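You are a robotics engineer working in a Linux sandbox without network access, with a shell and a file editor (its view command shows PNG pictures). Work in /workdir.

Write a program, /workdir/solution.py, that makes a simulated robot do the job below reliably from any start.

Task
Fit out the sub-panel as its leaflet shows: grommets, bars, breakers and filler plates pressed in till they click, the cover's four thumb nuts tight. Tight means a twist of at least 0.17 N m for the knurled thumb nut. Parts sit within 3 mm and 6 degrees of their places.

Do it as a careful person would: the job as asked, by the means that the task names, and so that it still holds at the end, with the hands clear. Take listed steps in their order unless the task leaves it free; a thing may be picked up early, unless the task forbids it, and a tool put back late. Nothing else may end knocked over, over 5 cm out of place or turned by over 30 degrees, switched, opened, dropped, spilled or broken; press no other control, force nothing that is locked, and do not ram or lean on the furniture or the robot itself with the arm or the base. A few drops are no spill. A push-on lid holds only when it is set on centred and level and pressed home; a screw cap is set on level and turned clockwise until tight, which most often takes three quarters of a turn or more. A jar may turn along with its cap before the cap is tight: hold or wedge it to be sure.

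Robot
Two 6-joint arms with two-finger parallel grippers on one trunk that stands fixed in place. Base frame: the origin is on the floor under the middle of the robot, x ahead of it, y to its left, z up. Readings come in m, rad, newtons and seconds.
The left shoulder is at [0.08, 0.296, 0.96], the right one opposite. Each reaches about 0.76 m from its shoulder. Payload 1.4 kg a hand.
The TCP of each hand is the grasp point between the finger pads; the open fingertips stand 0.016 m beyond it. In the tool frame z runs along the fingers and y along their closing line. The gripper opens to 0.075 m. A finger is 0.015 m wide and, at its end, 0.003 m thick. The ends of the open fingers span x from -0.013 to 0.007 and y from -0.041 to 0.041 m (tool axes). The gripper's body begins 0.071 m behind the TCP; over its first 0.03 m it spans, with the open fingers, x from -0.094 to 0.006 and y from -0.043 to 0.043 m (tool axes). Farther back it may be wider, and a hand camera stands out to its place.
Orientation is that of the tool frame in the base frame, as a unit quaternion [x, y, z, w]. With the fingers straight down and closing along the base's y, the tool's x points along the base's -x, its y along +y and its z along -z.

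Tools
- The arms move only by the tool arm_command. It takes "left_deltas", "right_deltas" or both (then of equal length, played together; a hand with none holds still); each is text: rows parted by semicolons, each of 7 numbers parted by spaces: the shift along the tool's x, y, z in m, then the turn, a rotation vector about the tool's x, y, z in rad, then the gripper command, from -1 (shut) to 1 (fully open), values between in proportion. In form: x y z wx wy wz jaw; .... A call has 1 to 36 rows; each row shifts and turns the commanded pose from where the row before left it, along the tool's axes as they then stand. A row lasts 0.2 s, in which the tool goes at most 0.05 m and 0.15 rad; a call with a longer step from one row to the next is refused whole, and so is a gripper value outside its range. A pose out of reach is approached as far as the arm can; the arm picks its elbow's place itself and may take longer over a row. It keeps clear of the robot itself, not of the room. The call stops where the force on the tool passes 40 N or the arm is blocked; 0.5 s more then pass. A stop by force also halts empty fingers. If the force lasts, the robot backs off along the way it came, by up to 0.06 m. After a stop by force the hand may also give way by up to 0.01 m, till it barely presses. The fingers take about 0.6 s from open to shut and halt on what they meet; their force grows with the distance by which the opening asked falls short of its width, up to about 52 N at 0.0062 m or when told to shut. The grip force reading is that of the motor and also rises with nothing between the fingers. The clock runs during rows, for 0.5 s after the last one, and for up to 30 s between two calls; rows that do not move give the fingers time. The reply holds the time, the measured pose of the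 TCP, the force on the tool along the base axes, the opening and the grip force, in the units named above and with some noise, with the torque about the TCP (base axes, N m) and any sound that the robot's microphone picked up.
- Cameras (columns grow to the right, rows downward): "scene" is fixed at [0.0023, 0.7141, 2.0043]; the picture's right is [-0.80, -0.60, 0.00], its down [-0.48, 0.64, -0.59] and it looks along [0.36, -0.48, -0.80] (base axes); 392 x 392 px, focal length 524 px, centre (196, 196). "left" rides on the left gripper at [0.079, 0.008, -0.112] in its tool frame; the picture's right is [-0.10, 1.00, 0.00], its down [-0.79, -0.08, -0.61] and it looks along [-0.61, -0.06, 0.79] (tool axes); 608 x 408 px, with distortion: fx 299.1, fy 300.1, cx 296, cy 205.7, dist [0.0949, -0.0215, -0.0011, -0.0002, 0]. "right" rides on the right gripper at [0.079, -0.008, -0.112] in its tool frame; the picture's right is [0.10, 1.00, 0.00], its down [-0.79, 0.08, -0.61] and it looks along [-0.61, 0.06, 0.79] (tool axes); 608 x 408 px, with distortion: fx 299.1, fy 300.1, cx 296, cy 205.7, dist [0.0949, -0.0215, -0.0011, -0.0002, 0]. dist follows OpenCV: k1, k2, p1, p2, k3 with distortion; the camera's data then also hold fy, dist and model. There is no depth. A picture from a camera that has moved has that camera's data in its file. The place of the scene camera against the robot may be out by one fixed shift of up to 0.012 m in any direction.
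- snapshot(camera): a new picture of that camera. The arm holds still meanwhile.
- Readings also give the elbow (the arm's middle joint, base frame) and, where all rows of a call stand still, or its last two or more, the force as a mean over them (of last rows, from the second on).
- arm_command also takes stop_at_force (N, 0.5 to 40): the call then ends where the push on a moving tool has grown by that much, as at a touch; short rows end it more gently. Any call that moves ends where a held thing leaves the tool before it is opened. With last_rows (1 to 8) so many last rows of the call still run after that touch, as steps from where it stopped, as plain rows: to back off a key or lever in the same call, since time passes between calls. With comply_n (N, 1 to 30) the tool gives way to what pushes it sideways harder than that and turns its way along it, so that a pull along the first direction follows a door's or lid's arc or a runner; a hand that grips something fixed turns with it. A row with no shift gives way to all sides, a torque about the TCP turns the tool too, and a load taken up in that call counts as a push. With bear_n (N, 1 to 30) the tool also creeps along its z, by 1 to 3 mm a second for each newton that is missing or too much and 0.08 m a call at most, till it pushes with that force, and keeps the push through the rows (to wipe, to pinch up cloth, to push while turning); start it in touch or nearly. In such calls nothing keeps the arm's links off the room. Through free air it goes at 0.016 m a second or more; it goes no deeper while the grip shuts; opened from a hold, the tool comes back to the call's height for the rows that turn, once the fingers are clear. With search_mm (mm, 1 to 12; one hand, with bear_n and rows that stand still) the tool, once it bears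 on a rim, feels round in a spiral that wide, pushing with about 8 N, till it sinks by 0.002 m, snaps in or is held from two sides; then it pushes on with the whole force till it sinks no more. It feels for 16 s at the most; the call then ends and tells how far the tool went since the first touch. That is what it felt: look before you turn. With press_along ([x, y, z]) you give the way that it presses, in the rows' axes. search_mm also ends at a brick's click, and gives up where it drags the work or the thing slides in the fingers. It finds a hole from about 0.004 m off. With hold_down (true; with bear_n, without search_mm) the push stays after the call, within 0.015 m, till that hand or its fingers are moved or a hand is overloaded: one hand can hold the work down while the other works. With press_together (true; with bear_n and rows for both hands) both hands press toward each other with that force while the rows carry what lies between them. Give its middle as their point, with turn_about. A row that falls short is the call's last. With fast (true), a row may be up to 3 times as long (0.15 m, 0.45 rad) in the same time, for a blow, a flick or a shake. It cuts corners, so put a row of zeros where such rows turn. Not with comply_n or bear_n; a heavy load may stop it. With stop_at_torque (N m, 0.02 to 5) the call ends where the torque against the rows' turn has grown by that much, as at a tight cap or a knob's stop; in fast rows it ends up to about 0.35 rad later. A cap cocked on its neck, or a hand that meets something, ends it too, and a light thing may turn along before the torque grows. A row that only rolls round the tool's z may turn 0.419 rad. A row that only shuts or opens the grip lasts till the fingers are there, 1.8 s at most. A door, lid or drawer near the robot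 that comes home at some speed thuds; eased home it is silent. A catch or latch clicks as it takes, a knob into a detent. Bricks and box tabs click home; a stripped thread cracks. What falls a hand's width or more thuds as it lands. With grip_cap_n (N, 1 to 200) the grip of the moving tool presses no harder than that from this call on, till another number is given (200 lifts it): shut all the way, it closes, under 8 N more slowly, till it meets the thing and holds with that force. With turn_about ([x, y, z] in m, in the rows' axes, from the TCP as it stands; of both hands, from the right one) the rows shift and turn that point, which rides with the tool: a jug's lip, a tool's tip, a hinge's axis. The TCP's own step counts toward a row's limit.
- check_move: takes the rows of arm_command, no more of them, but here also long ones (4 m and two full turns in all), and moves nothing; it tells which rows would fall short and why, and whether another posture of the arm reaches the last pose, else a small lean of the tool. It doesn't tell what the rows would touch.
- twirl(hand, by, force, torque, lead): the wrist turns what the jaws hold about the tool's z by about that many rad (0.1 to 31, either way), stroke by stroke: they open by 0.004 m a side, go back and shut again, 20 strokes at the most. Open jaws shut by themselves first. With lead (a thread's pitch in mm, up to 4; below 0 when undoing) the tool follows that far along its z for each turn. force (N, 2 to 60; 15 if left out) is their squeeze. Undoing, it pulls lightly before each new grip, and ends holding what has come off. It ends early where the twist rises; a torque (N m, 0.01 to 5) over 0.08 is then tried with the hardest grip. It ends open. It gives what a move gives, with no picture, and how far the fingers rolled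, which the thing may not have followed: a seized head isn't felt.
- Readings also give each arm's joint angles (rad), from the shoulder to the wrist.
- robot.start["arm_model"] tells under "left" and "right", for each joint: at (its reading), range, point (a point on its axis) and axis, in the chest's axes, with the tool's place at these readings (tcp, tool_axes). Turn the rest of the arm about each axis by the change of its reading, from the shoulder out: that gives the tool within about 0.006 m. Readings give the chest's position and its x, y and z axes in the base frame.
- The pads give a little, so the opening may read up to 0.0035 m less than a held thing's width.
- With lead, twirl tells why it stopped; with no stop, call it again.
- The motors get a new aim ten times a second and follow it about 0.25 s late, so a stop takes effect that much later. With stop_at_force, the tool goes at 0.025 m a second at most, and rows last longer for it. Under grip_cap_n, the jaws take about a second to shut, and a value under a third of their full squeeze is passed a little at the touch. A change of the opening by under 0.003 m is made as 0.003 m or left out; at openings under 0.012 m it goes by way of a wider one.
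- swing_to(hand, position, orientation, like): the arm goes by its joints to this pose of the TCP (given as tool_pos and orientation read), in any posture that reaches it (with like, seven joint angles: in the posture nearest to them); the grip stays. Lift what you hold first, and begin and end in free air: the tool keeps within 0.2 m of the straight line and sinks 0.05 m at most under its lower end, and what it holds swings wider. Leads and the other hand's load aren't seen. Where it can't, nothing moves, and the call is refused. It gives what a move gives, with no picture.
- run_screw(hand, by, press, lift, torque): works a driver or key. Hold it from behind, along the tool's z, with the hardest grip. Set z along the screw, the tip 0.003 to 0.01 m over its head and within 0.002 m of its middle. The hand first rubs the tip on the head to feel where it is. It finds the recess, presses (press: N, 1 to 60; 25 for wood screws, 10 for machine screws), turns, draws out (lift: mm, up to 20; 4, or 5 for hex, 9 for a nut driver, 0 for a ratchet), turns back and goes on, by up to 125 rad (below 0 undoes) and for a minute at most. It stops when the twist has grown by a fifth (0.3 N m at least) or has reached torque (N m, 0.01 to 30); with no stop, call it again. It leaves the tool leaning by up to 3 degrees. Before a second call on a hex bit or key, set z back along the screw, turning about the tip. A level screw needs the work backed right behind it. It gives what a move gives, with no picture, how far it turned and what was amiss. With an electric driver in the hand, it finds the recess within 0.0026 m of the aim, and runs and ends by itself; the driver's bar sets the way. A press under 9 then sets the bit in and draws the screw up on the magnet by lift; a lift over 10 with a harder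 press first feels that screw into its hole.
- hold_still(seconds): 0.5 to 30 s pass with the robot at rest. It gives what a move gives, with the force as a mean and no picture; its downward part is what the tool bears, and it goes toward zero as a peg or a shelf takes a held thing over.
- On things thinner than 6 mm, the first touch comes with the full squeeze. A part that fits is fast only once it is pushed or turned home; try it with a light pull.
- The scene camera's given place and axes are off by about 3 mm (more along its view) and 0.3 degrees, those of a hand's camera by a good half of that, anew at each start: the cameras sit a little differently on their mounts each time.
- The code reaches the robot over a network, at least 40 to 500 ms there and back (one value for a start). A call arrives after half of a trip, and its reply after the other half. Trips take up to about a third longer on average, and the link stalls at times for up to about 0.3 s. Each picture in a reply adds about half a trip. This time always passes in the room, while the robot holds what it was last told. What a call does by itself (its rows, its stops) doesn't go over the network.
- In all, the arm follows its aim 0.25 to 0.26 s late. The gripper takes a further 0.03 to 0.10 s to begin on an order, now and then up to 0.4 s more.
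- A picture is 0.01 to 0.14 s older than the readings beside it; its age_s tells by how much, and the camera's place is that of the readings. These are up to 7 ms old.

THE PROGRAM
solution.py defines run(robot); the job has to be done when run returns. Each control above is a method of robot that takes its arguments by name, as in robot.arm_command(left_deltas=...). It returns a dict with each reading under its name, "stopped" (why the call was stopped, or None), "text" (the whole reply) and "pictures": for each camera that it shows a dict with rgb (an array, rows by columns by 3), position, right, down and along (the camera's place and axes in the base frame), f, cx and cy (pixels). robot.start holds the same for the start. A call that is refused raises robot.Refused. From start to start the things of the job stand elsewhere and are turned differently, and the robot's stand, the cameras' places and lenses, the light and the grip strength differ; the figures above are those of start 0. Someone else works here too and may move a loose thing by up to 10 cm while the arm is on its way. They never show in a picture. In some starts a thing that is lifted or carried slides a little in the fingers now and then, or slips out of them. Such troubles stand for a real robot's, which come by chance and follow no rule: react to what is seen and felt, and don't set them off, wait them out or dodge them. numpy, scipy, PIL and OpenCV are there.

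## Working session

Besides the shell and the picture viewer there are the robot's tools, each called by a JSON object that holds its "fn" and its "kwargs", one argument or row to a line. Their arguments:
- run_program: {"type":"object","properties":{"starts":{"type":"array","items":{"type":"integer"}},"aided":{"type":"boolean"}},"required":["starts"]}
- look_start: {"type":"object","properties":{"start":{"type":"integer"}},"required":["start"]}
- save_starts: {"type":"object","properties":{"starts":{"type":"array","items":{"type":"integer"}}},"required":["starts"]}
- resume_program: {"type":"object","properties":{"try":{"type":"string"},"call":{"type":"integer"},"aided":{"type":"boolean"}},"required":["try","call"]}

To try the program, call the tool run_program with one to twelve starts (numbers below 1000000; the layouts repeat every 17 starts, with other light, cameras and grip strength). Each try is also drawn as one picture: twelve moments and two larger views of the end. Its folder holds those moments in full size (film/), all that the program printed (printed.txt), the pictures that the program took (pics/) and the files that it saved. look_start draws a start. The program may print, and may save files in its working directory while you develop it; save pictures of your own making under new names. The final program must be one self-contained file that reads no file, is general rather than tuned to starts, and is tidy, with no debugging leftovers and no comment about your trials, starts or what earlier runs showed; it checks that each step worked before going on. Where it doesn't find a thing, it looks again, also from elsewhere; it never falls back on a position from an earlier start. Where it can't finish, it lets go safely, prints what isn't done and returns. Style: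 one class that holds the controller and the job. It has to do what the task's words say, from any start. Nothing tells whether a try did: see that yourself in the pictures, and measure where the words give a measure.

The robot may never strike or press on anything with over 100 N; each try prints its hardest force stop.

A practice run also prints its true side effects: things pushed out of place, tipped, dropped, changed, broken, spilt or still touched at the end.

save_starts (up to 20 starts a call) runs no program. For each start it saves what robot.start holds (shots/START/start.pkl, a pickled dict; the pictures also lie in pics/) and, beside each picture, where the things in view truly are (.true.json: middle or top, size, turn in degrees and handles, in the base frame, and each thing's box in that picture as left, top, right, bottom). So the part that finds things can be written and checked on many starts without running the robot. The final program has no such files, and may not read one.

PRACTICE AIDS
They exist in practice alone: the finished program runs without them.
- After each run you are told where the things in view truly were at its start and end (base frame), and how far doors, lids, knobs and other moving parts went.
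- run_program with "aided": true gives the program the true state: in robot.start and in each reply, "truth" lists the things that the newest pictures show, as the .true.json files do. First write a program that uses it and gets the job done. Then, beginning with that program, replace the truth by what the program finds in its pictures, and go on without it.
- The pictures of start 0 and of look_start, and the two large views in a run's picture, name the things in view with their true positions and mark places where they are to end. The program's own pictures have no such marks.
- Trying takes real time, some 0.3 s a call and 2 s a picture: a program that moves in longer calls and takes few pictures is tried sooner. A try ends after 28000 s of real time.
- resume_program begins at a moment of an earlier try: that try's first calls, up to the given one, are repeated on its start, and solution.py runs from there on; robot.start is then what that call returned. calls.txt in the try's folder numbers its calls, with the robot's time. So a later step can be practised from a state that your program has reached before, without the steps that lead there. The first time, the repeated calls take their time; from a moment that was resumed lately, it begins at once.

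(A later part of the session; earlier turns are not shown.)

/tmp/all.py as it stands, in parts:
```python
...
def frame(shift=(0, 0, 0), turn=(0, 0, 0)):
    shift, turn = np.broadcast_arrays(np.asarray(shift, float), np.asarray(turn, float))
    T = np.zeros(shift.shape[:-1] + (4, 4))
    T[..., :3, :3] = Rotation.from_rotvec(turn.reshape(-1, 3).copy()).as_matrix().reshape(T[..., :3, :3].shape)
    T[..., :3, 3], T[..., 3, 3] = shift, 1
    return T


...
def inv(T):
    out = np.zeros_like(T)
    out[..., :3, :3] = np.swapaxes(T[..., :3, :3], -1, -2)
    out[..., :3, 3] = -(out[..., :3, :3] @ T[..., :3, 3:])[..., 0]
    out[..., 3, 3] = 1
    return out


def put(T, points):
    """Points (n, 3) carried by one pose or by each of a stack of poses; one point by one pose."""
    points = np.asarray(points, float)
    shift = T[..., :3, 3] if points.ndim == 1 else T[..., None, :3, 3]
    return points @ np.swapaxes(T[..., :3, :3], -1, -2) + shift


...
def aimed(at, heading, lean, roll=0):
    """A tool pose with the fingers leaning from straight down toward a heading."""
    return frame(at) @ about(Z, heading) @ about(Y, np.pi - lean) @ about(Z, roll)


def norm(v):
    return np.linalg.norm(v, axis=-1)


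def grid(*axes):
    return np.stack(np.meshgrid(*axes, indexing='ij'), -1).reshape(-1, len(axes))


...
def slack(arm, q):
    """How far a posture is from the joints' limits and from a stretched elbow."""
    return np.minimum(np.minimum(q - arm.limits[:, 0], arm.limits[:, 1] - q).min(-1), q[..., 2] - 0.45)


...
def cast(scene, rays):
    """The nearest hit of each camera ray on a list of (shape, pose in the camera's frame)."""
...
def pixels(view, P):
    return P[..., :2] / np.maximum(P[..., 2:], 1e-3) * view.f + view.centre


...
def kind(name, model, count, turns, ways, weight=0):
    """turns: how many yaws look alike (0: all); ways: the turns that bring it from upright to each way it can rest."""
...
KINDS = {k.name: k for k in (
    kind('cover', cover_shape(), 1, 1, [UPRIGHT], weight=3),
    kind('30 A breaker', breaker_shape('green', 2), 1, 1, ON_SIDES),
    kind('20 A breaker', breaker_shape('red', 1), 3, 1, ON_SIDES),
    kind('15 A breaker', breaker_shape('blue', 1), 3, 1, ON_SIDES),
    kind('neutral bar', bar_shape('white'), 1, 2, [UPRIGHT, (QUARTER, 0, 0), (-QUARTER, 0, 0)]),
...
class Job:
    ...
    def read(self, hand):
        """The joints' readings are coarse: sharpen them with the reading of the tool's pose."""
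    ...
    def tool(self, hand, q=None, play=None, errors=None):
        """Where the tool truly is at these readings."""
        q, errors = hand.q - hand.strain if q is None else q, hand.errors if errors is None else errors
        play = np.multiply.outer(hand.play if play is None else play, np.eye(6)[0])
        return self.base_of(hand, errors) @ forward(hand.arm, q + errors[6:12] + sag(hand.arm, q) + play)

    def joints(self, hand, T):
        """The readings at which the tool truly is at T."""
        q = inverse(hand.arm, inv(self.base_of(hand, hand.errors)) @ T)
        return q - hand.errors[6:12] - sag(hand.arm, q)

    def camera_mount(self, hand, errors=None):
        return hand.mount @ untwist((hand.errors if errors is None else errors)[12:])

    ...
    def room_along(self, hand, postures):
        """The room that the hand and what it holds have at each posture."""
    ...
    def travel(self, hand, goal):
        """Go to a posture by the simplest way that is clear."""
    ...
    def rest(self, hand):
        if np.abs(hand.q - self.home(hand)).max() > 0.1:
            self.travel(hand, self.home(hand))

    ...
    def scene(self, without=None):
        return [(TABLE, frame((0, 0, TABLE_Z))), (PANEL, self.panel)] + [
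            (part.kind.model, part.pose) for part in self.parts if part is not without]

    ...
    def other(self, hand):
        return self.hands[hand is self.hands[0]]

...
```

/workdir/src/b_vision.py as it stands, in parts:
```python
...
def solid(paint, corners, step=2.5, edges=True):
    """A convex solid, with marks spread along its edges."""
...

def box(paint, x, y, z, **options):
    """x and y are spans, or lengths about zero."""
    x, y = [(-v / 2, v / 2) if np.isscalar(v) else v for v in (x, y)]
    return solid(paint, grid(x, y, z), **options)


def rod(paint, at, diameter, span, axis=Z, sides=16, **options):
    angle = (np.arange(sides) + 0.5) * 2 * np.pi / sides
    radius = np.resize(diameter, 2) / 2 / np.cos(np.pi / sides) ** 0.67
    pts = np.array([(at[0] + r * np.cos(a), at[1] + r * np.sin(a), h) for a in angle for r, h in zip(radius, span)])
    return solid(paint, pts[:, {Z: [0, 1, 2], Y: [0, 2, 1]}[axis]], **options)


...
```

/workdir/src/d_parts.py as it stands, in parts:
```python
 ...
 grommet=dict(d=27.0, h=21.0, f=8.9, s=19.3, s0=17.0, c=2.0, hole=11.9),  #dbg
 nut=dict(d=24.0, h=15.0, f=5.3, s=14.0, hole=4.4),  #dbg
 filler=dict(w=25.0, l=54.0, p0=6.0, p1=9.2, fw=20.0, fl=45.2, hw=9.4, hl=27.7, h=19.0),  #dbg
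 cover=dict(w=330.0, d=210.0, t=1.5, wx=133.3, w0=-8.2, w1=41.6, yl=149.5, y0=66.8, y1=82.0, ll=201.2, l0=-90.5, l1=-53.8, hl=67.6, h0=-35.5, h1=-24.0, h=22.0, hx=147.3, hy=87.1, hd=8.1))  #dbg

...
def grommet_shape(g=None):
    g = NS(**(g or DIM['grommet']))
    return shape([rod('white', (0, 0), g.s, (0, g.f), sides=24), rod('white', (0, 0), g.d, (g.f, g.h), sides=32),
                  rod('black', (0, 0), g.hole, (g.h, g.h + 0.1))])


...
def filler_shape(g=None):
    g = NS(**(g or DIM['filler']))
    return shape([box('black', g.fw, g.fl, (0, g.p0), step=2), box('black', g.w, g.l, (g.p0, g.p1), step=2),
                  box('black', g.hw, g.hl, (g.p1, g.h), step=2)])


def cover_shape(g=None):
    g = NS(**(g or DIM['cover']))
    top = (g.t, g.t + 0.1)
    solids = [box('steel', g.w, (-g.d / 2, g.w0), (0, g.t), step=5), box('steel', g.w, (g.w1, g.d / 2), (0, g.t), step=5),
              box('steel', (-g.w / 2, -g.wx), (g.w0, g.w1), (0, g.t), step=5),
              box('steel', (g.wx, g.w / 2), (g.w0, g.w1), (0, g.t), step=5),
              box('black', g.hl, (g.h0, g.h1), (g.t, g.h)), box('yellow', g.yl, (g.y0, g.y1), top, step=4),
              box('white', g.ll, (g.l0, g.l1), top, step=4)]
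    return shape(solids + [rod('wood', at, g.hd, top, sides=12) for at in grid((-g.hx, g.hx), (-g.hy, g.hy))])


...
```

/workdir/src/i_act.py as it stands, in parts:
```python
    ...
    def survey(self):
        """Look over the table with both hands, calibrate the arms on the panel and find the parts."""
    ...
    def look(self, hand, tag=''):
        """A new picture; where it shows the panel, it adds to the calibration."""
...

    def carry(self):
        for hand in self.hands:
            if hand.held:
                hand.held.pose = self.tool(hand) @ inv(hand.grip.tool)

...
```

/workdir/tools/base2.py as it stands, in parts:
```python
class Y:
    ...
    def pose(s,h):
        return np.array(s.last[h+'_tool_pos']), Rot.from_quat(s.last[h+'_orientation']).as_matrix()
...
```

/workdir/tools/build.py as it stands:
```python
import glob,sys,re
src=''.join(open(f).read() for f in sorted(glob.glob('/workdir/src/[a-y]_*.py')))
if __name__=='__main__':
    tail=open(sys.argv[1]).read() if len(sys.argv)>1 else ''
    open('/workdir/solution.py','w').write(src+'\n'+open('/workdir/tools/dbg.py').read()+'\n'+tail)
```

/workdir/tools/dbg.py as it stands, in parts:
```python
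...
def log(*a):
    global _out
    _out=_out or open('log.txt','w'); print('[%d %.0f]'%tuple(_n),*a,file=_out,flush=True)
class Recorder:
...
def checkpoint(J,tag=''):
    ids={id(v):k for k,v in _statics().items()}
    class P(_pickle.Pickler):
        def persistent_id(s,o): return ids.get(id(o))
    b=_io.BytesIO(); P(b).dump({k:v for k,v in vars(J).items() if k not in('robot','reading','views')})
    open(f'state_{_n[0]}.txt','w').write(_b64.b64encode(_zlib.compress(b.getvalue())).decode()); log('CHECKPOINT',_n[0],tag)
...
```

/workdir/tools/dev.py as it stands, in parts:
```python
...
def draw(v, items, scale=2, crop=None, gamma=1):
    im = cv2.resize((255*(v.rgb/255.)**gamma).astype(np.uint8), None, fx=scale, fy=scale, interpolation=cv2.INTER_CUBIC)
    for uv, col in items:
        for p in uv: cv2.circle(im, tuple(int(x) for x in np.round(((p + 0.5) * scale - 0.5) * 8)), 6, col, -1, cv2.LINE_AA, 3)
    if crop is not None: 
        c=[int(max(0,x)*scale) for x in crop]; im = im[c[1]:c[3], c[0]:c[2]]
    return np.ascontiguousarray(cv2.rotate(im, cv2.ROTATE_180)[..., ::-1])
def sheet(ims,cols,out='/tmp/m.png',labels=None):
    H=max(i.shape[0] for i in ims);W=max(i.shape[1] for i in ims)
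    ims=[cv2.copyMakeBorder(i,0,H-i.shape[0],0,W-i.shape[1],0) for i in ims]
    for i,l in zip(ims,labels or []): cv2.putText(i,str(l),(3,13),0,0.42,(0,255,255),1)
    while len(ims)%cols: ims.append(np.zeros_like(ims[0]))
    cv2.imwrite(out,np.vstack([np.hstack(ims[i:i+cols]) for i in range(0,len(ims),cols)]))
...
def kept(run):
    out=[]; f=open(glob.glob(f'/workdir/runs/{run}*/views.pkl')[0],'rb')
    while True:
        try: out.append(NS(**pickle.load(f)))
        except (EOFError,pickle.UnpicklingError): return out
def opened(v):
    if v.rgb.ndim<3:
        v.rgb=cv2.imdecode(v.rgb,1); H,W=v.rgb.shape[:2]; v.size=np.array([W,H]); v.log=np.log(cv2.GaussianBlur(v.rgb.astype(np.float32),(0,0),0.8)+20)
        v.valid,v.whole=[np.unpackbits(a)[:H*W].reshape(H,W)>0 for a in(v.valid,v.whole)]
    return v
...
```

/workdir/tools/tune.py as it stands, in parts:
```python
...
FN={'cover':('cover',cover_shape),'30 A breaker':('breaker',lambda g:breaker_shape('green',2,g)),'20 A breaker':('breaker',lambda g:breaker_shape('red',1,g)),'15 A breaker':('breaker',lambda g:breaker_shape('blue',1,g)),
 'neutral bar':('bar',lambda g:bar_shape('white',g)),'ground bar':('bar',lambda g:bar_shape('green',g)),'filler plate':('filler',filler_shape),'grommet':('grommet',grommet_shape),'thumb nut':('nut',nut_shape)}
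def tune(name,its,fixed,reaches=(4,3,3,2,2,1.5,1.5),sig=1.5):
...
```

View /tmp/m.png

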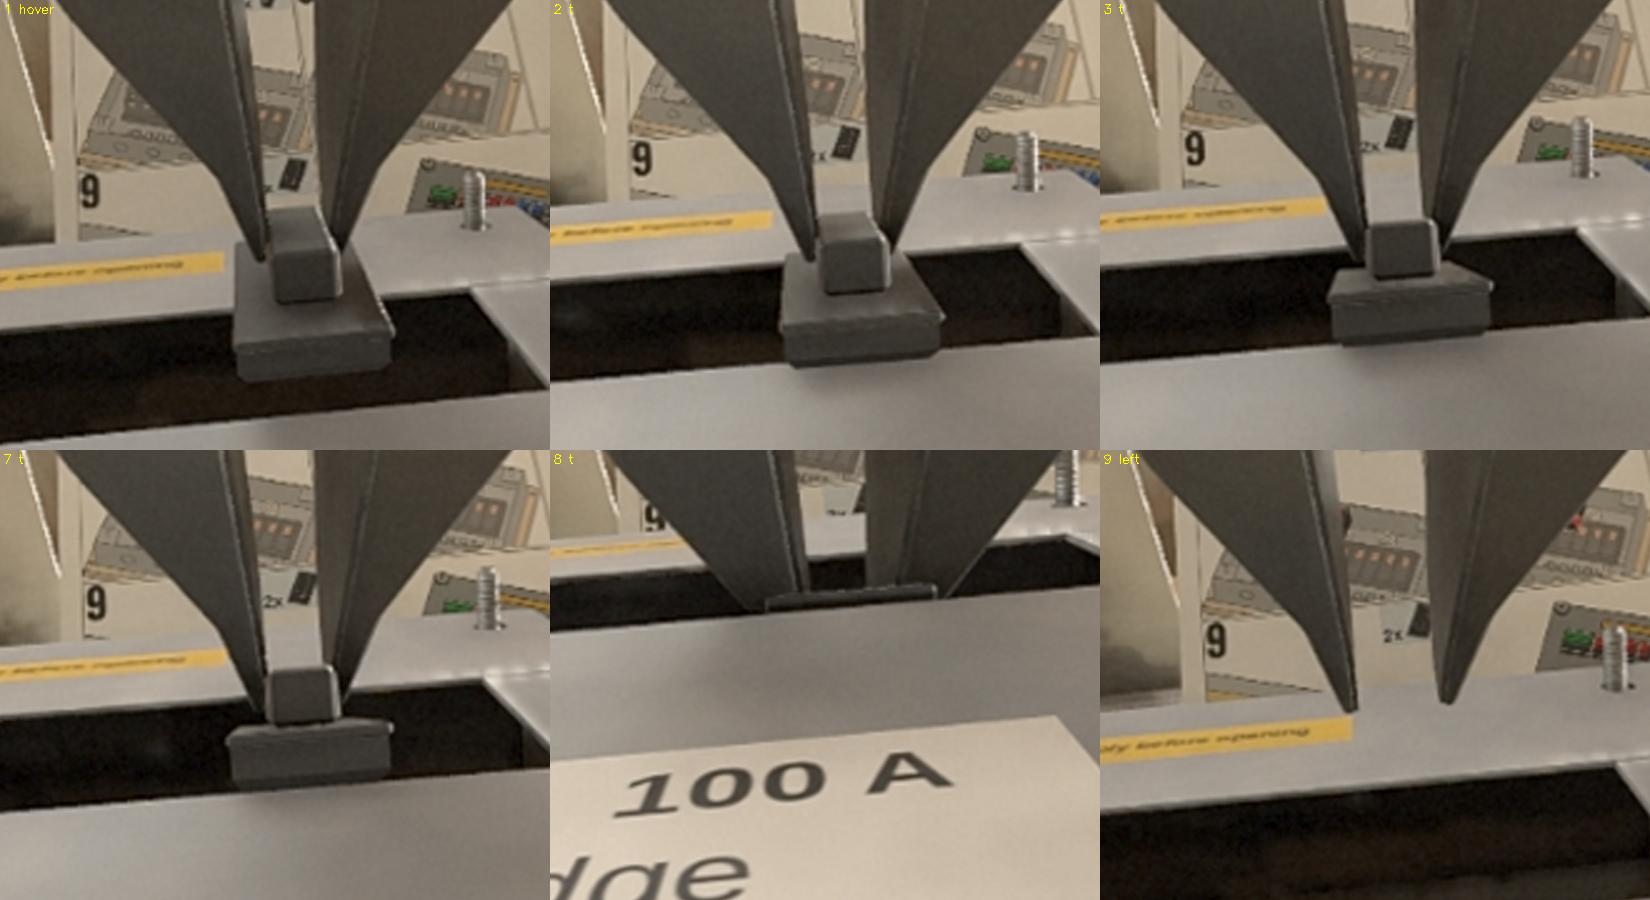

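```bash
cd /workdir/tools; cat tune.py; python3 - <<'E'
from dev import *
ims=[]
for run,idx in (('023_start6',(28,29,30)),('023_start10',(30,31,32))):
    V=kept(run)
    for i in idx:
        v=opened(V[i]); b=inv(v.pose)
        T=min([T for n,T in v.parts if n=='filler plate'],key=lambda T:norm((b@T)[:3,3])); uv=pixels(v,put(b@T,(0,0,0.009)))
        ims.append(draw(v,[],4,(uv[0]-60,uv[1]-55,uv[0]+60,uv[1]+55),0.6))
sheet(ims,3)
E
```

```text
from t5 import *
from scipy.spatial import cKDTree
def dims_jac(fn,P,keys):
    sh=fn(P); key=lambda s: np.c_[s.marks[:,:3]*1000,(s.marks[:,6:9]+s.marks[:,9:])*300,s.owner*1000.]
    dP=[]
    for k in keys:
        s2=fn({**P,k:P[k]+0.05}); j=cKDTree(key(s2)).query(key(sh))[1]; d=s2.marks[j,:3]-sh.marks[:,:3]; t=sh.marks[:,3:6]; d-=t*(d*t).sum(1)[:,None]; d[np.linalg.norm(d,axis=1)>2e-4]=0; dP.append(d/0.05)
    return sh,np.array(dP)
FN={'cover':('cover',cover_shape),'30 A breaker':('breaker',lambda g:breaker_shape('green',2,g)),'20 A breaker':('breaker',lambda g:breaker_shape('red',1,g)),'15 A breaker':('breaker',lambda g:breaker_shape('blue',1,g)),
 'neutral bar':('bar',lambda g:bar_shape('white',g)),'ground bar':('bar',lambda g:bar_shape('green',g)),'filler plate':('filler',filler_shape),'grommet':('grommet',grommet_shape),'thumb nut':('nut',nut_shape)}
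def tune(name,its,fixed,reaches=(4,3,3,2,2,1.5,1.5),sig=1.5):
    """its: NS(v,T,kind,others,prior,T0)"""
    P=dict(DIM[name]); P0=dict(P); keys=[k for k in P if k not in fixed]
    for reach in reaches:
        M={k:dims_jac(FN[k][1],P,keys) for k in {i.kind for i in its}}
        H=np.eye(len(keys))/sig**2*len(its)/20; b=H@np.array([P0[k]-P[k] for k in keys]); keep=[]; sc=[]
        for it in its:
            sh,dP=M[it.kind]; f=fit(it.v,sh,it.T,it.others,it.prior,(reach,),it.T0)
            if not f: continue
            it.T=f.T; it.score=f.score; sc.append(f.score)
            if f.score<0.3: continue
            m=outline(it.v,sh,it.T,it.others); off,sure=matches(it.v,m,m.uv,reach); Jp=jacobian(it.v,it.T,m); Jd=np.einsum('ni,kni->nk',Jp[:,:3],dP[:,m.idx])
            w=sure/(1+(off/(reach/2))**2)**2/4; A=Jp.T@(Jp*w[:,None])+it.prior; B=Jp.T@(Jd*w[:,None]); a=Jp.T@(w*off)-it.prior@twist(inv(it.T0)@it.T)
            H+=Jd.T@(Jd*w[:,None])-B.T@np.linalg.solve(A,B); b+=Jd.T@(w*off)-B.T@np.linalg.solve(A,a)
        d=np.linalg.solve(H,b)
        for k,x in zip(keys,d): P[k]+=x
    sd=np.sqrt(np.diag(np.linalg.inv(H)))
    print(name,len(its),'score',np.percentile(sc,[10,50,90]).round(2)); print('  ',name+'=dict('+', '.join(f'{k}={v:.1f}' for k,v in P.items())+')'); print('   sd',*[f'{k}:{x:.2f}' for k,x in zip(keys,sd) if x>0.15])
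    return P
if __name__=='__main__':
    items=pickle.load(open('/tmp/it0.pkl','rb'))+pickle.load(open('/tmp/it1.pkl','rb')); C={}
    FIX=dict(breaker='w th extra tc'.split(),bar='l w c'.split(),grommet='d h s0 c'.split(),nut='d h'.split(),filler='w l h'.split(),cover='w d h'.split())
    for name in sys.argv[1].split(','):
        its=[i for i in items if FN[i.kind][0]==name and i.s not in (7,14) and i.score>0.3 and norm(i.T[:3,3])<0.5]
        its=sorted(its,key=lambda i:-i.count*i.score)[:90]
        for it in its:
            if it.s not in C:
                J,V=calibrated(it.s)
                C[it.s]=J,V
            J,V=C[it.s]; it.v=v=V[it.i]; it.others=[(PANEL,inv(v.pose)@J.panel),(TABLE,inv(v.pose)@frame((0,0,TABLE_Z-0.012)))]
            W=v.pose@it.T; k=KINDS[it.kind]; L=W@inv(k.rests[it.rest]); it.T0=inv(v.pose)@flat_poses(twist(L)[[0,1,5]],TABLE_Z-0.003)@k.rests[it.rest]
            up=(v.pose@it.T0)[2,:3]; it.prior=stiffness(0.01,0.1); it.prior[3:,3:]+=(np.eye(3)-np.outer(up,up))/0.006**2; it.prior[:3,:3]+=np.outer(up,up)/0.004**2
        tune(name,its,FIX[name])
        z=[(it.v.pose@it.T@inv(KINDS[it.kind].rests[it.rest]))[2,3]-TABLE_Z for it in its if it.score>0.5]; print('   z',np.percentile(np.array(z)*1000,[10,50,90]).round(1))Traceback (most recent call last):
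  File "<stdin>", line 8, in <module>
  File "/workdir/tools/dev.py", line 13, in draw
    return np.ascontiguousarray(cv2.rotate(im, cv2.ROTATE_180)[..., ::-1])
                                ~~~~~~~~~~~~~~~~~~~~~~~~~~~~~~^^^^^^^^^^^
TypeError: 'NoneType' object is not subscriptable
```

View /tmp/m.png

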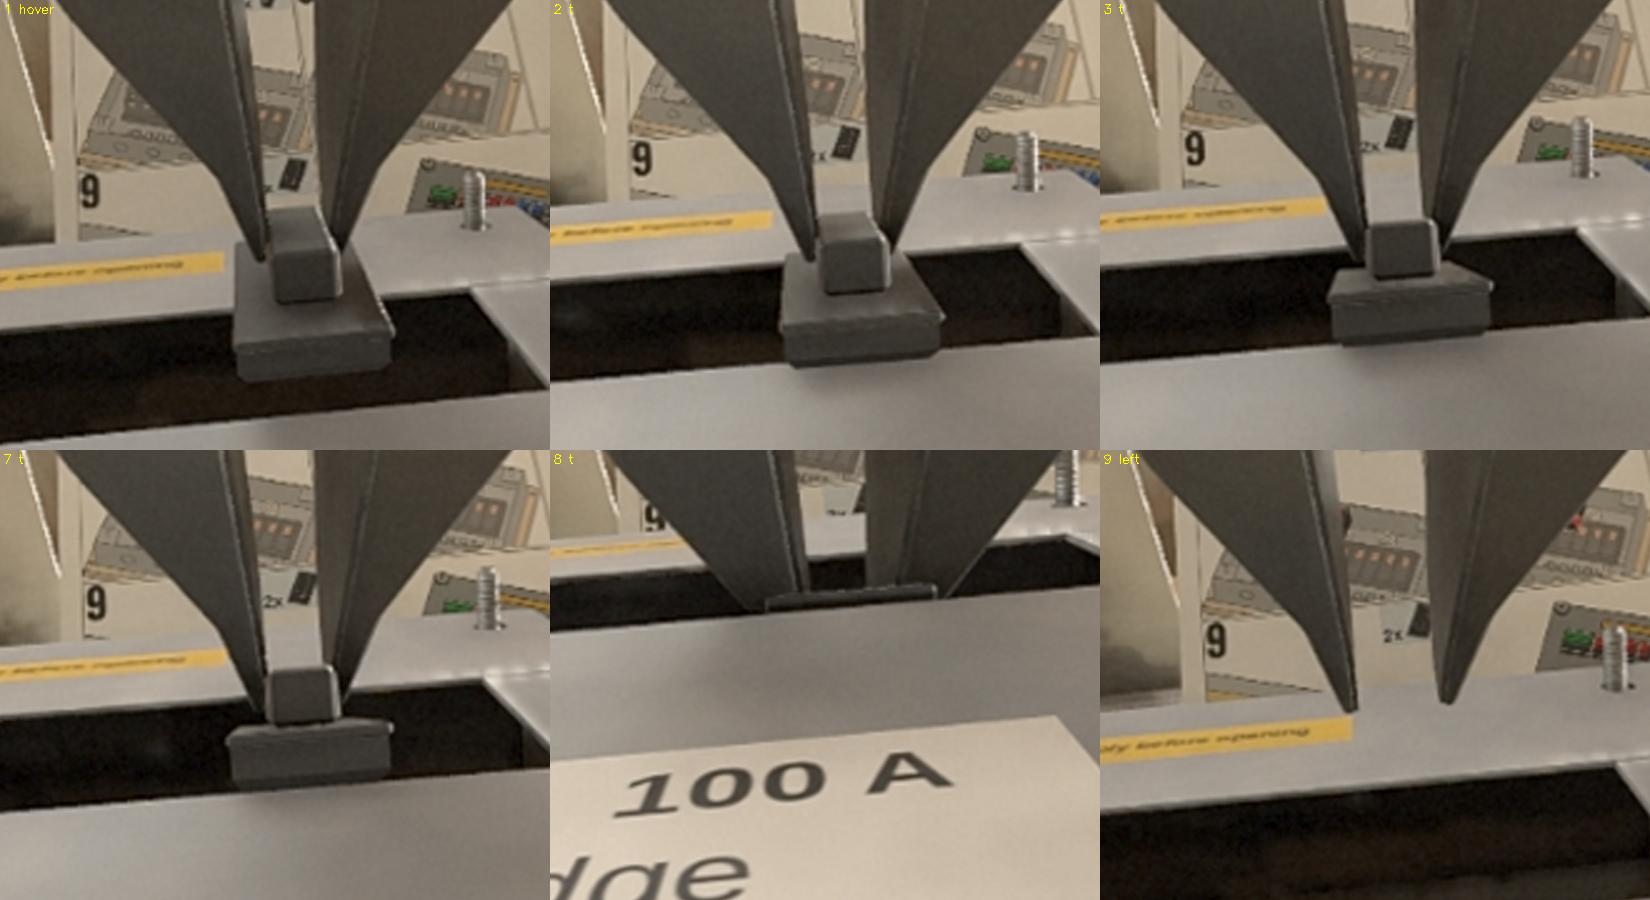

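```bash
cd /workdir/tools; python3 - <<'E'
from dev import *
ims=[]
for run,idx in (('023_start6',(28,29,30)),('023_start10',(30,31,32))):
    V=kept(run)
    for i in idx:
        v=opened(V[i]); b=inv(v.pose)
        T=min([T for n,T in v.parts if n=='filler plate'],key=lambda T:norm((b@T)[:2,3])); uv=pixels(v,put(b@T,(0,0,0.009))).clip(60,v.size-60)
        ims.append(draw(v,[],4,(uv[0]-60,uv[1]-55,uv[0]+60,uv[1]+55),0.6))
sheet(ims,3)
E
```

```text
(no output)
```

View /tmp/m.png

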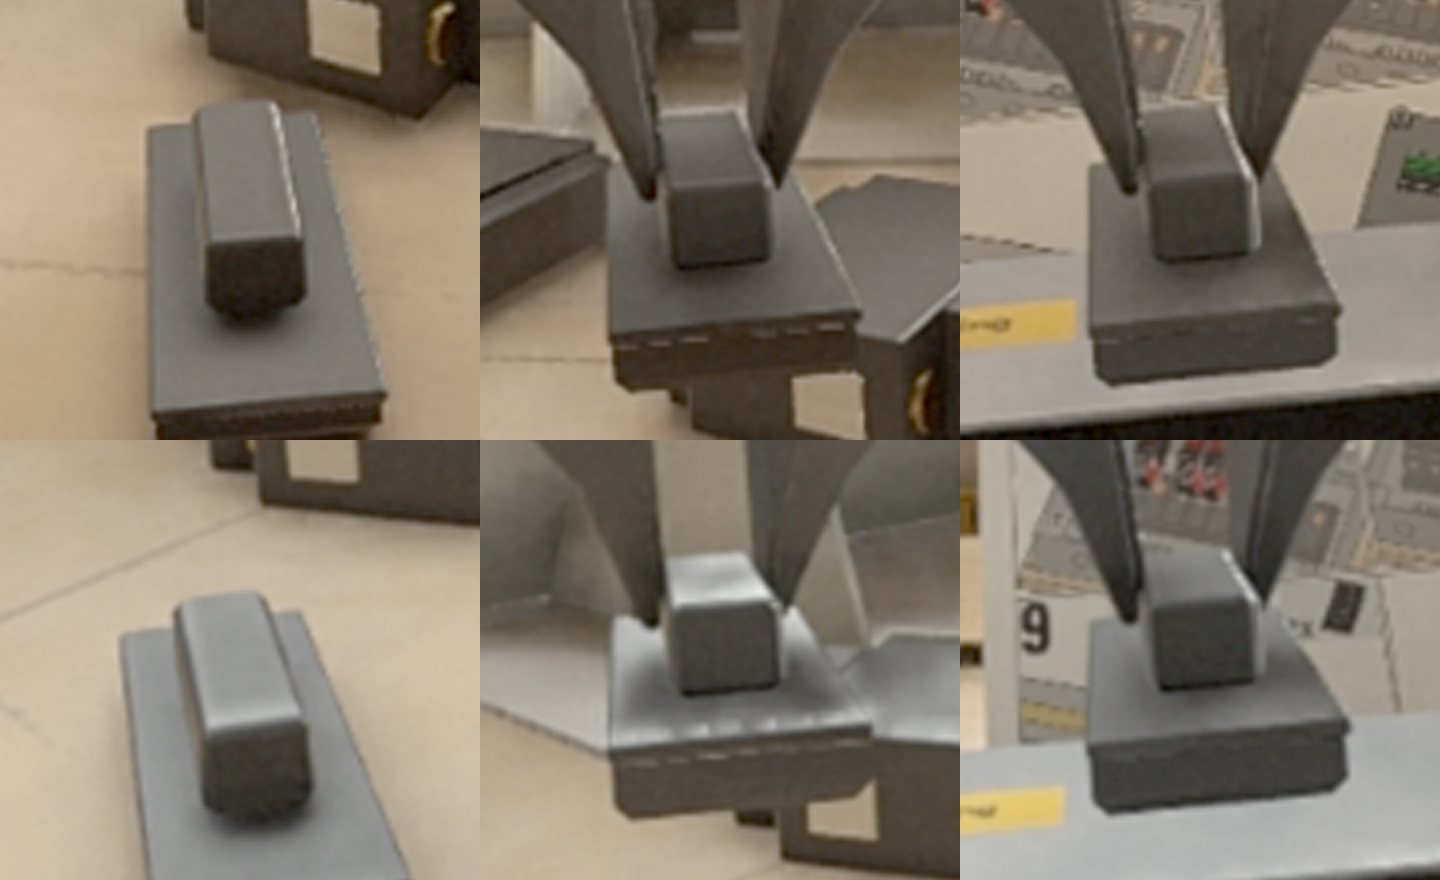

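```bash
cd /workdir; python3 - <<'E'
s=open('src/i_act.py').read()
s=s.replace('''    def carry(self):''','''    def vantages(self, hand, spot, distances):
        """Clear postures that have a spot in the free half of the picture, and the camera's pose at each."""
        toward = np.arctan2(*(spot - hand.arm.links[0])[[Y, X]])
        heading, lean, roll, ahead = grid(toward + np.radians([-60, -30, 0, 30, 60]), np.radians([-20, 0, 18, 36, 54, 72]),
                                          np.radians([-100, -50, 0, 50, 100]), distances).T
        tools = aimed(spot, heading, lean, roll) @ frame(np.outer(ahead, (0.25, 0, -1)) - (0.045, 0, 0))
        postures = self.joints(hand, tools)
        postures = postures[slack(hand.arm, postures) > 0.15]
        postures = postures[self.room_along(hand, postures) > 0.012] if len(postures) else postures
        return postures, self.tool(hand, postures) @ self.camera_mount(hand)

    def in_sight(self, camera, spots, without=None):
        """Which of these spots a camera at this pose would see."""
        back = inv(camera)
        P = put(back, spots)
        rays = P / np.maximum(P[:, 2:], 1e-3)
        framed = (np.abs(rays[:, :2]) < (0.85, 0.58)).all(1) & ((rays[:, Y] < -0.17) | (np.abs(rays[:, X]) > 0.25 + 0.6 * rays[:, Y]))
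        framed[framed] = cast([(model, back @ T) for model, T in self.scene(without)[1:]], rays[framed]).depth > P[framed, Z] - 0.003
        return framed

    def carry(self):''')
open('src/i_act.py','w').write(s)
E
cat > /tmp/x.py <<'E'
def run(robot):
    J=Job(Recorder(robot)); J.survey(); checkpoint(J,'s')
    for name in ('filler plate','grommet','thumb nut','neutral bar','ground bar','cover'):
        ps=[p for p in J.parts if p.kind.name==name]
        if not ps: continue
        part=min(ps,key=lambda p:min(norm(p.pose[:2,3]-(0.33,y)) for y in(-0.2,0.2)))
        spot=put(part.pose,part.kind.middle) if name!='cover' else put(part.pose,(0,-0.01,0.005)); hand=J.hands[int(spot[1]<0)]; J.rest(J.other(hand))
        Q,C=J.vantages(hand,spot,(0.025,0.045,0.07) if name!='cover' else (0.06,0.1,0.16))
        ok=np.array([J.in_sight(c,spot[None],part)[0] for c in C]); Q,C=Q[ok],C[ok]
        d=C[:,:3,3]-spot; r=norm(d); d/=r[:,None]; used=[]
        for k in range(8):
            sc=(np.min([norm(d-d[u]) for u in used],0) if used else 1-d[:,2])/r**1.5
            used.append(sc.argmax()); J.travel(hand,Q[used[-1]]); v=J.look(hand,name); log(name,d[used[-1]].round(2),r[used[-1]].round(3))
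E
python3 tools/build.py /tmp/x.py
```

```text
(no output)
```

{"fn": "run_program", "kwargs": {
  "starts": [10,8]
}}

```text
start 10: the program ran to its end; ended at 297 s after 123 calls; force stops 0; side effects: none; picture: runs/025_start10/film.png
truly, at the start (base frame, m): panel cover middle [0.44, -0.435, 0.751], turned -10.0 degrees; cable grommet middle [0.327, -0.214, 0.75], turned 85.0 degrees; cable grommet middle [0.33, 0.137, 0.75], turned 3.0 degrees; cable grommet middle [0.394, -0.228, 0.75], turned 175.0 degrees; neutral bar middle [0.315, 0.467, 0.748], turned -55.0 degrees; ground bar middle [0.355, 0.354, 0.751], turned -90.0 degrees; twenty amp breaker middle [0.287, 0.356, 0.752], turned 90.0 degrees; fifteen amp breaker middle [0.435, 0.485, 0.752], turned -67.0 degrees; fifteen amp breaker middle [0.387, 0.189, 0.777], turned -170.0 degrees; twenty amp breaker middle [0.602, 0.392, 0.752], turned -152.0 degrees; fifteen amp breaker middle [0.478, 0.192, 0.752], turned 163.0 degrees; twenty amp breaker middle [0.394, 0.271, 0.752], turned 104.0 degrees; thirty amp breaker middle [0.41, 0.383, 0.766], turned 171.0 degrees; knurled thumb nut middle [0.29, 0.251, 0.747], turned -70.0 degrees; knurled thumb nut middle [0.293, -0.01, 0.747], turned 86.0 degrees; knurled thumb nut middle [0.319, 0.072, 0.747], turned 165.0 degrees
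truly, at the end (base frame, m): panel cover middle [0.44, -0.435, 0.751], turned -10.0 degrees; cable grommet middle [0.327, -0.214, 0.75], turned 85.0 degrees; cable grommet middle [0.33, 0.137, 0.75], turned 3.0 degrees; cable grommet middle [0.394, -0.228, 0.75], turned 175.0 degrees; neutral bar middle [0.315, 0.467, 0.748], turned -55.0 degrees; ground bar middle [0.355, 0.354, 0.751], turned -90.0 degrees; twenty amp breaker middle [0.287, 0.356, 0.752], turned 90.0 degrees; fifteen amp breaker middle [0.435, 0.485, 0.752], turned -67.0 degrees; fifteen amp breaker middle [0.387, 0.189, 0.777], turned -170.0 degrees; twenty amp breaker middle [0.602, 0.392, 0.752], turned -152.0 degrees; fifteen amp breaker middle [0.478, 0.192, 0.752], turned 163.0 degrees; twenty amp breaker middle [0.394, 0.271, 0.752], turned 104.0 degrees; thirty amp breaker middle [0.41, 0.383, 0.766], turned 171.0 degrees; knurled thumb nut middle [0.29, 0.251, 0.747], turned -70.0 degrees; knurled thumb nut middle [0.293, -0.01, 0.747], turned 86.0 degrees; knurled thumb nut middle [0.319, 0.072, 0.747], turned 165.0 degrees

start 8: the program ran to its end; ended at 321 s after 123 calls; force stops 0; side effects: none; picture: runs/025_start8/film.png
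truly, at the start (base frame, m): panel cover middle [0.425, -0.414, 0.751], turned 172.0 degrees; cable grommet middle [0.394, 0.187, 0.75], turned -28.0 degrees; cable grommet middle [0.273, 0.123, 0.75], turned -82.0 degrees; cable grommet middle [0.353, -0.231, 0.75], turned 169.0 degrees; neutral bar middle [0.339, 0.216, 0.751], turned -76.0 degrees; ground bar middle [0.598, 0.468, 0.748], turned 138.0 degrees; twenty amp breaker middle [0.453, 0.377, 0.752], turned 87.0 degrees; fifteen amp breaker middle [0.601, 0.233, 0.752], turned -102.0 degrees; fifteen amp breaker middle [0.575, 0.352, 0.752], turned 169.0 degrees; twenty amp breaker middle [0.416, 0.456, 0.777], turned 63.0 degrees; fifteen amp breaker middle [0.477, 0.178, 0.777], turned -84.0 degrees; twenty amp breaker middle [0.313, 0.433, 0.752], turned -12.0 degrees; thirty amp breaker middle [0.454, 0.274, 0.766], turned -38.0 degrees; knurled thumb nut middle [0.293, 0.062, 0.747], turned -58.0 degrees; knurled thumb nut middle [0.321, -0.096, 0.747], turned -54.0 degrees; knurled thumb nut middle [0.292, -0.025, 0.747], turned 90.0 degrees
truly, at the end (base frame, m): panel cover middle [0.425, -0.414, 0.751], turned 172.0 degrees; cable grommet middle [0.394, 0.187, 0.75], turned -28.0 degrees; cable grommet middle [0.273, 0.123, 0.75], turned -82.0 degrees; cable grommet middle [0.353, -0.231, 0.75], turned 169.0 degrees; neutral bar middle [0.27, 0.232, 0.752], turned -73.0 degrees; ground bar middle [0.598, 0.468, 0.748], turned 138.0 degrees; twenty amp breaker middle [0.453, 0.377, 0.752], turned 87.0 degrees; fifteen amp breaker middle [0.601, 0.233, 0.752], turned -102.0 degrees; fifteen amp breaker middle [0.575, 0.352, 0.752], turned 169.0 degrees; twenty amp breaker middle [0.416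, 0.456, 0.777], turned 63.0 degrees; fifteen amp breaker middle [0.477, 0.178, 0.777], turned -84.0 degrees; twenty amp breaker middle [0.313, 0.433, 0.752], turned -12.0 degrees; thirty amp breaker middle [0.454, 0.274, 0.766], turned -38.0 degrees; knurled thumb nut middle [0.293, 0.062, 0.747], turned -58.0 degrees; knurled thumb nut middle [0.321, -0.096, 0.747], turned -54.0 degrees; knurled thumb nut middle [0.292, -0.025, 0.747], turned 90.0 degrees
```

```bash
cd /workdir/tools; cat > k4.py <<'E'
from dev import *
def zoom(run,name,r=45,k=4):
    ims=[]
    for v in kept(run):
        if v.tag!=name: continue
        opened(v); b=inv(v.pose); K=KINDS[name]
        P=min([put(b@T,K.middle) for n,T in v.parts if n==name],key=lambda P:norm(P)); uv=pixels(v,P).clip(r,v.size-r)
        ims.append(draw(v,[],k,(uv[0]-r,uv[1]-r,uv[0]+r,uv[1]+r),0.7))
    return ims
if __name__=='__main__':
    sheet(zoom('025_start10','grommet',42,3)[:6]+zoom('025_start10','thumb nut',42,3)[:6]+zoom('025_start8','thumb nut',42,3)[:6]+zoom('025_start10','filler plate',63,2)[:6],6)
E
python3 k4.py
```

```text
(no output)
```

View /tmp/m.png

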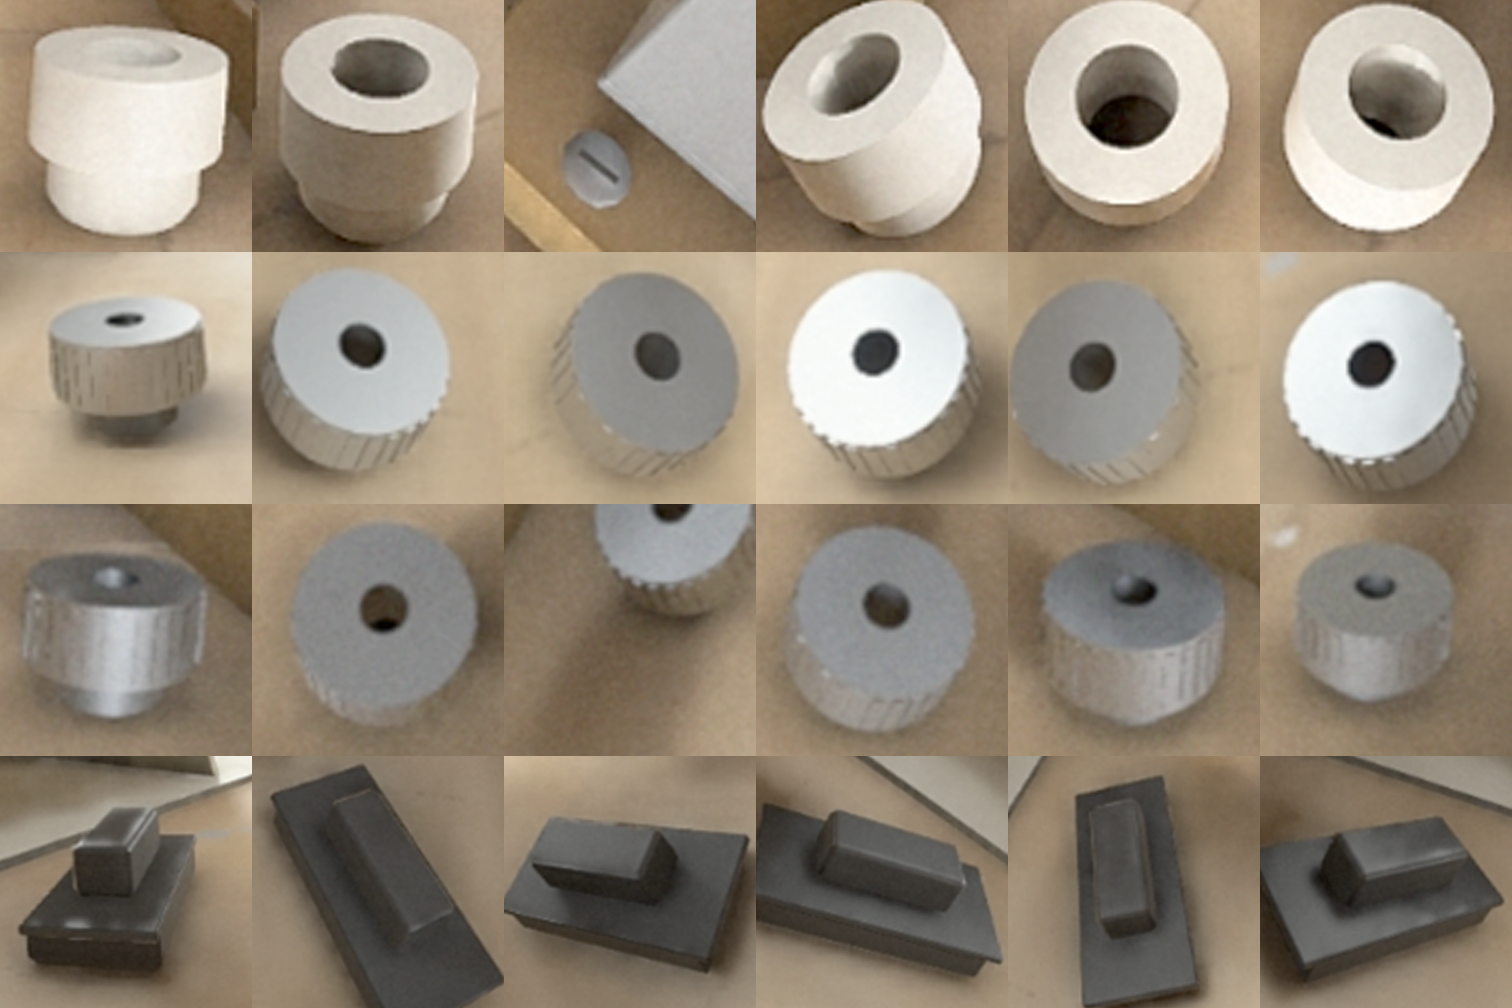

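```bash
cd /workdir/tools; python3 - <<'E'
from k4 import *
sheet(zoom('025_start10','ground bar',100,2)[:4]+zoom('025_start10','neutral bar',100,2)[:4]+zoom('025_start10','cover',200,1)[:4],4)
E
```

```text
(no output)
```

View /tmp/m.png

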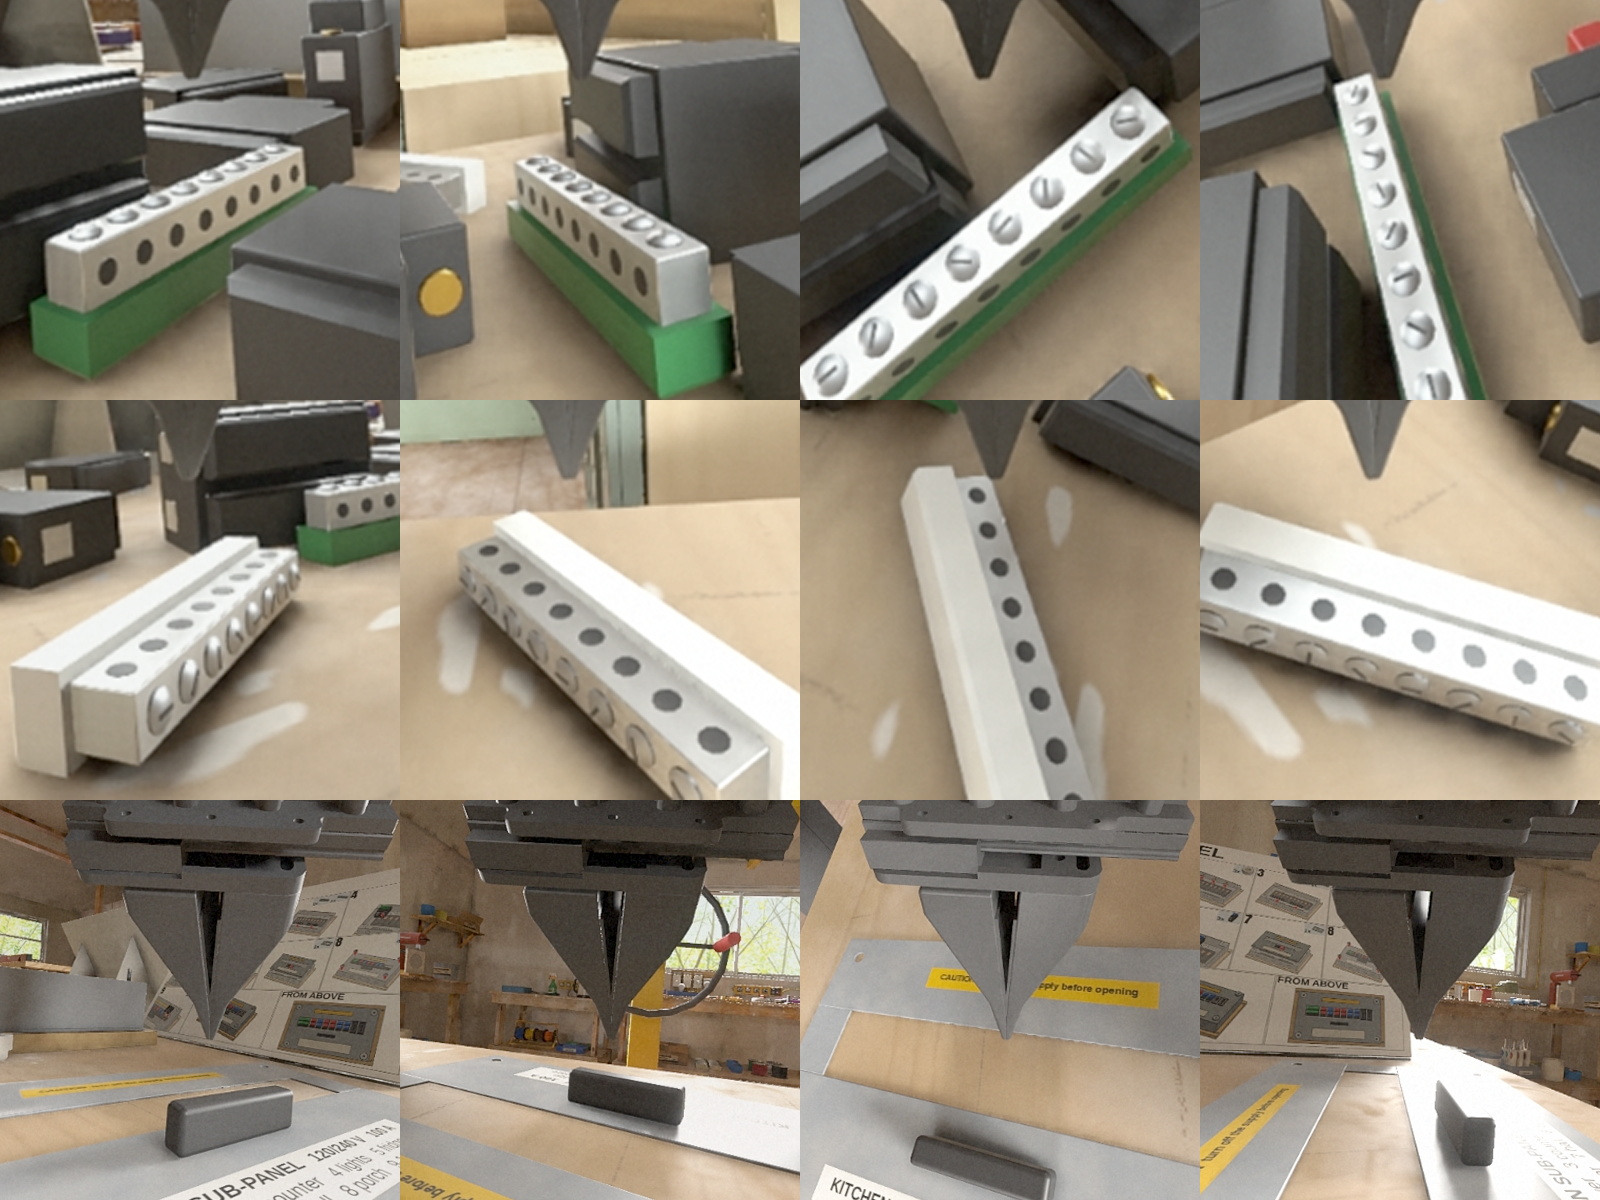

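```bash
cd /workdir; python3 - <<'E'
s=open('src/b_vision.py').read()
s=s.replace('''def box(paint, x, y, z, **options):
    """x and y are spans, or lengths about zero."""
    x, y = [(-v / 2, v / 2) if np.isscalar(v) else v for v in (x, y)]
    return solid(paint, grid(x, y, z), **options)
''','''def box(paint, x, y, z, foot=0, top=0, **options):
    """x and y are spans, or lengths about zero; the foot and the top may be chamfered."""
    x, y = [np.array((-v / 2, v / 2) if np.isscalar(v) else v) for v in (x, y)]
    levels = (z[0], foot), (z[0] + foot, 0), (z[1] - top, 0), (z[1], top)
    return solid(paint, np.unique(np.vstack([grid(x + (c, -c), y + (c, -c), [h]) for h, c in levels]), axis=0), **options)
''')
open('src/b_vision.py','w').write(s)
s=open('src/d_parts.py').read()
s=s.replace("filler=dict(w=25.0, l=54.0, p0=6.0, p1=9.2, fw=20.0, fl=45.2, hw=9.4, hl=27.7, h=19.0)","filler=dict(w=25.0, l=54.0, p0=7.0, p1=8.5, fw=23.5, fl=48.2, fc=1.5, hw=11.4, hl=29, hc=1.0, h=19.0)")
s=s.replace("""box('black', g.fw, g.fl, (0, g.p0), step=2)""","""box('black', g.fw, g.fl, (0, g.p0), g.fc, step=2)""").replace("box('black', g.hw, g.hl, (g.p1, g.h), step=2)","box('black', g.hw, g.hl, (g.p1, g.h), top=g.hc, step=2)")
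s=s.replace("hl=67.6, h0=-35.5, h1=-24.0,","hl=69, h0=-37.1, h1=-22.4, hc=2.0,").replace("box('black', g.hl, (g.h0, g.h1), (g.t, g.h))","box('black', g.hl, (g.h0, g.h1), (g.t, g.h), top=g.hc)")
s=s.replace("rod('white', (0, 0), g.s, (0, g.f), sides=24)","rod('white', (0, 0), (g.s0, g.s), (0, g.c), sides=24), rod('white', (0, 0), g.s, (g.c, g.f), sides=24)")
s=s.replace("hole=4.4","hole=5.5").replace("top=23","top=22")
open('src/d_parts.py','w').write(s)
E
cd tools; export OMP_NUM_THREADS=1 OPENBLAS_NUM_THREADS=1; rm /tmp/close_*; (for n in filler grommet nut; do timeout 250 python3 k1.py $n 025_start10 025_start8 023_start6 023_start10 020_start8; done) > /tmp/a.txt 2>&1 & (for n in bar cover; do timeout 250 python3 k1.py $n 025_start10 025_start8 023_start6 023_start10 020_start8; done) > /tmp/b.txt 2>&1; wait; cat /tmp/a.txt /tmp/b.txt
```

```text
025_start10 8 [0.42 0.48 0.59] 1s
025_start8 17 [0.47 0.57 0.63] 2s
023_start6 2 [0.61 0.62 0.62] 0s
023_start10 2 [0.47 0.55 0.64] 0s
020_start8 1 [0.6 0.6 0.6] 0s
025_start10 16 [0.55 0.6  0.67] 1s
025_start8 17 [0.54 0.57 0.71] 1s
Traceback (most recent call last):
  File "/workdir/tools/k1.py", line 21, in <module>
    print(run,len(out),np.percentile([o.score for o in out],[10,50,90]).round(2),'%.0fs'%(time.time()-t)); pickle.dump(out,open(f'/tmp/close_{sys.argv[1]}_{run}.pkl','wb'))
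                       ~~~~~~~~~~~~~^^^^^^^^^^^^^^^^^^^^^^^^^^^^^^^^^^^
IndexError: index -1 is out of bounds for axis 0 with size 0
025_start10 8 [0.4  0.62 0.76] 1s
025_start8 17 [0.43 0.58 0.73] 1s
Traceback (most recent call last):
  File "/workdir/tools/k1.py", line 21, in <module>
    print(run,len(out),np.percentile([o.score for o in out],[10,50,90]).round(2),'%.0fs'%(time.time()-t)); pickle.dump(out,open(f'/tmp/close_{sys.argv[1]}_{run}.pkl','wb'))
                       ~~~~~~~~~~~~~^^^^^^^^^^^^^^^^^^^^^^^^^^^^^^^^^^^
IndexError: index -1 is out of bounds for axis 0 with size 0
025_start10 20 [0.52 0.68 0.77] 3s
025_start8 18 [0.02 0.51 0.64] 2s
023_start6 1 [0.6 0.6 0.6] 0s
023_start10 2 [0.79 0.82 0.85] 0s
020_start8 6 [0.3  0.62 0.71] 1s
025_start10 11 [0.43 0.5  0.57] 2s
025_start8 12 [0.46 0.52 0.67] 2s
023_start6 11 [0.56 0.63 0.68] 2s
023_start10 11 [0.52 0.63 0.7 ] 2s
Traceback (most recent call last):
  File "/workdir/tools/k1.py", line 21, in <module>
    print(run,len(out),np.percentile([o.score for o in out],[10,50,90]).round(2),'%.0fs'%(time.time()-t)); pickle.dump(out,open(f'/tmp/close_{sys.argv[1]}_{run}.pkl','wb'))
                       ~~~~~~~~~~~~~^^^^^^^^^^^^^^^^^^^^^^^^^^^^^^^^^^^
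IndexError: index -1 is out of bounds for axis 0 with size 0
```

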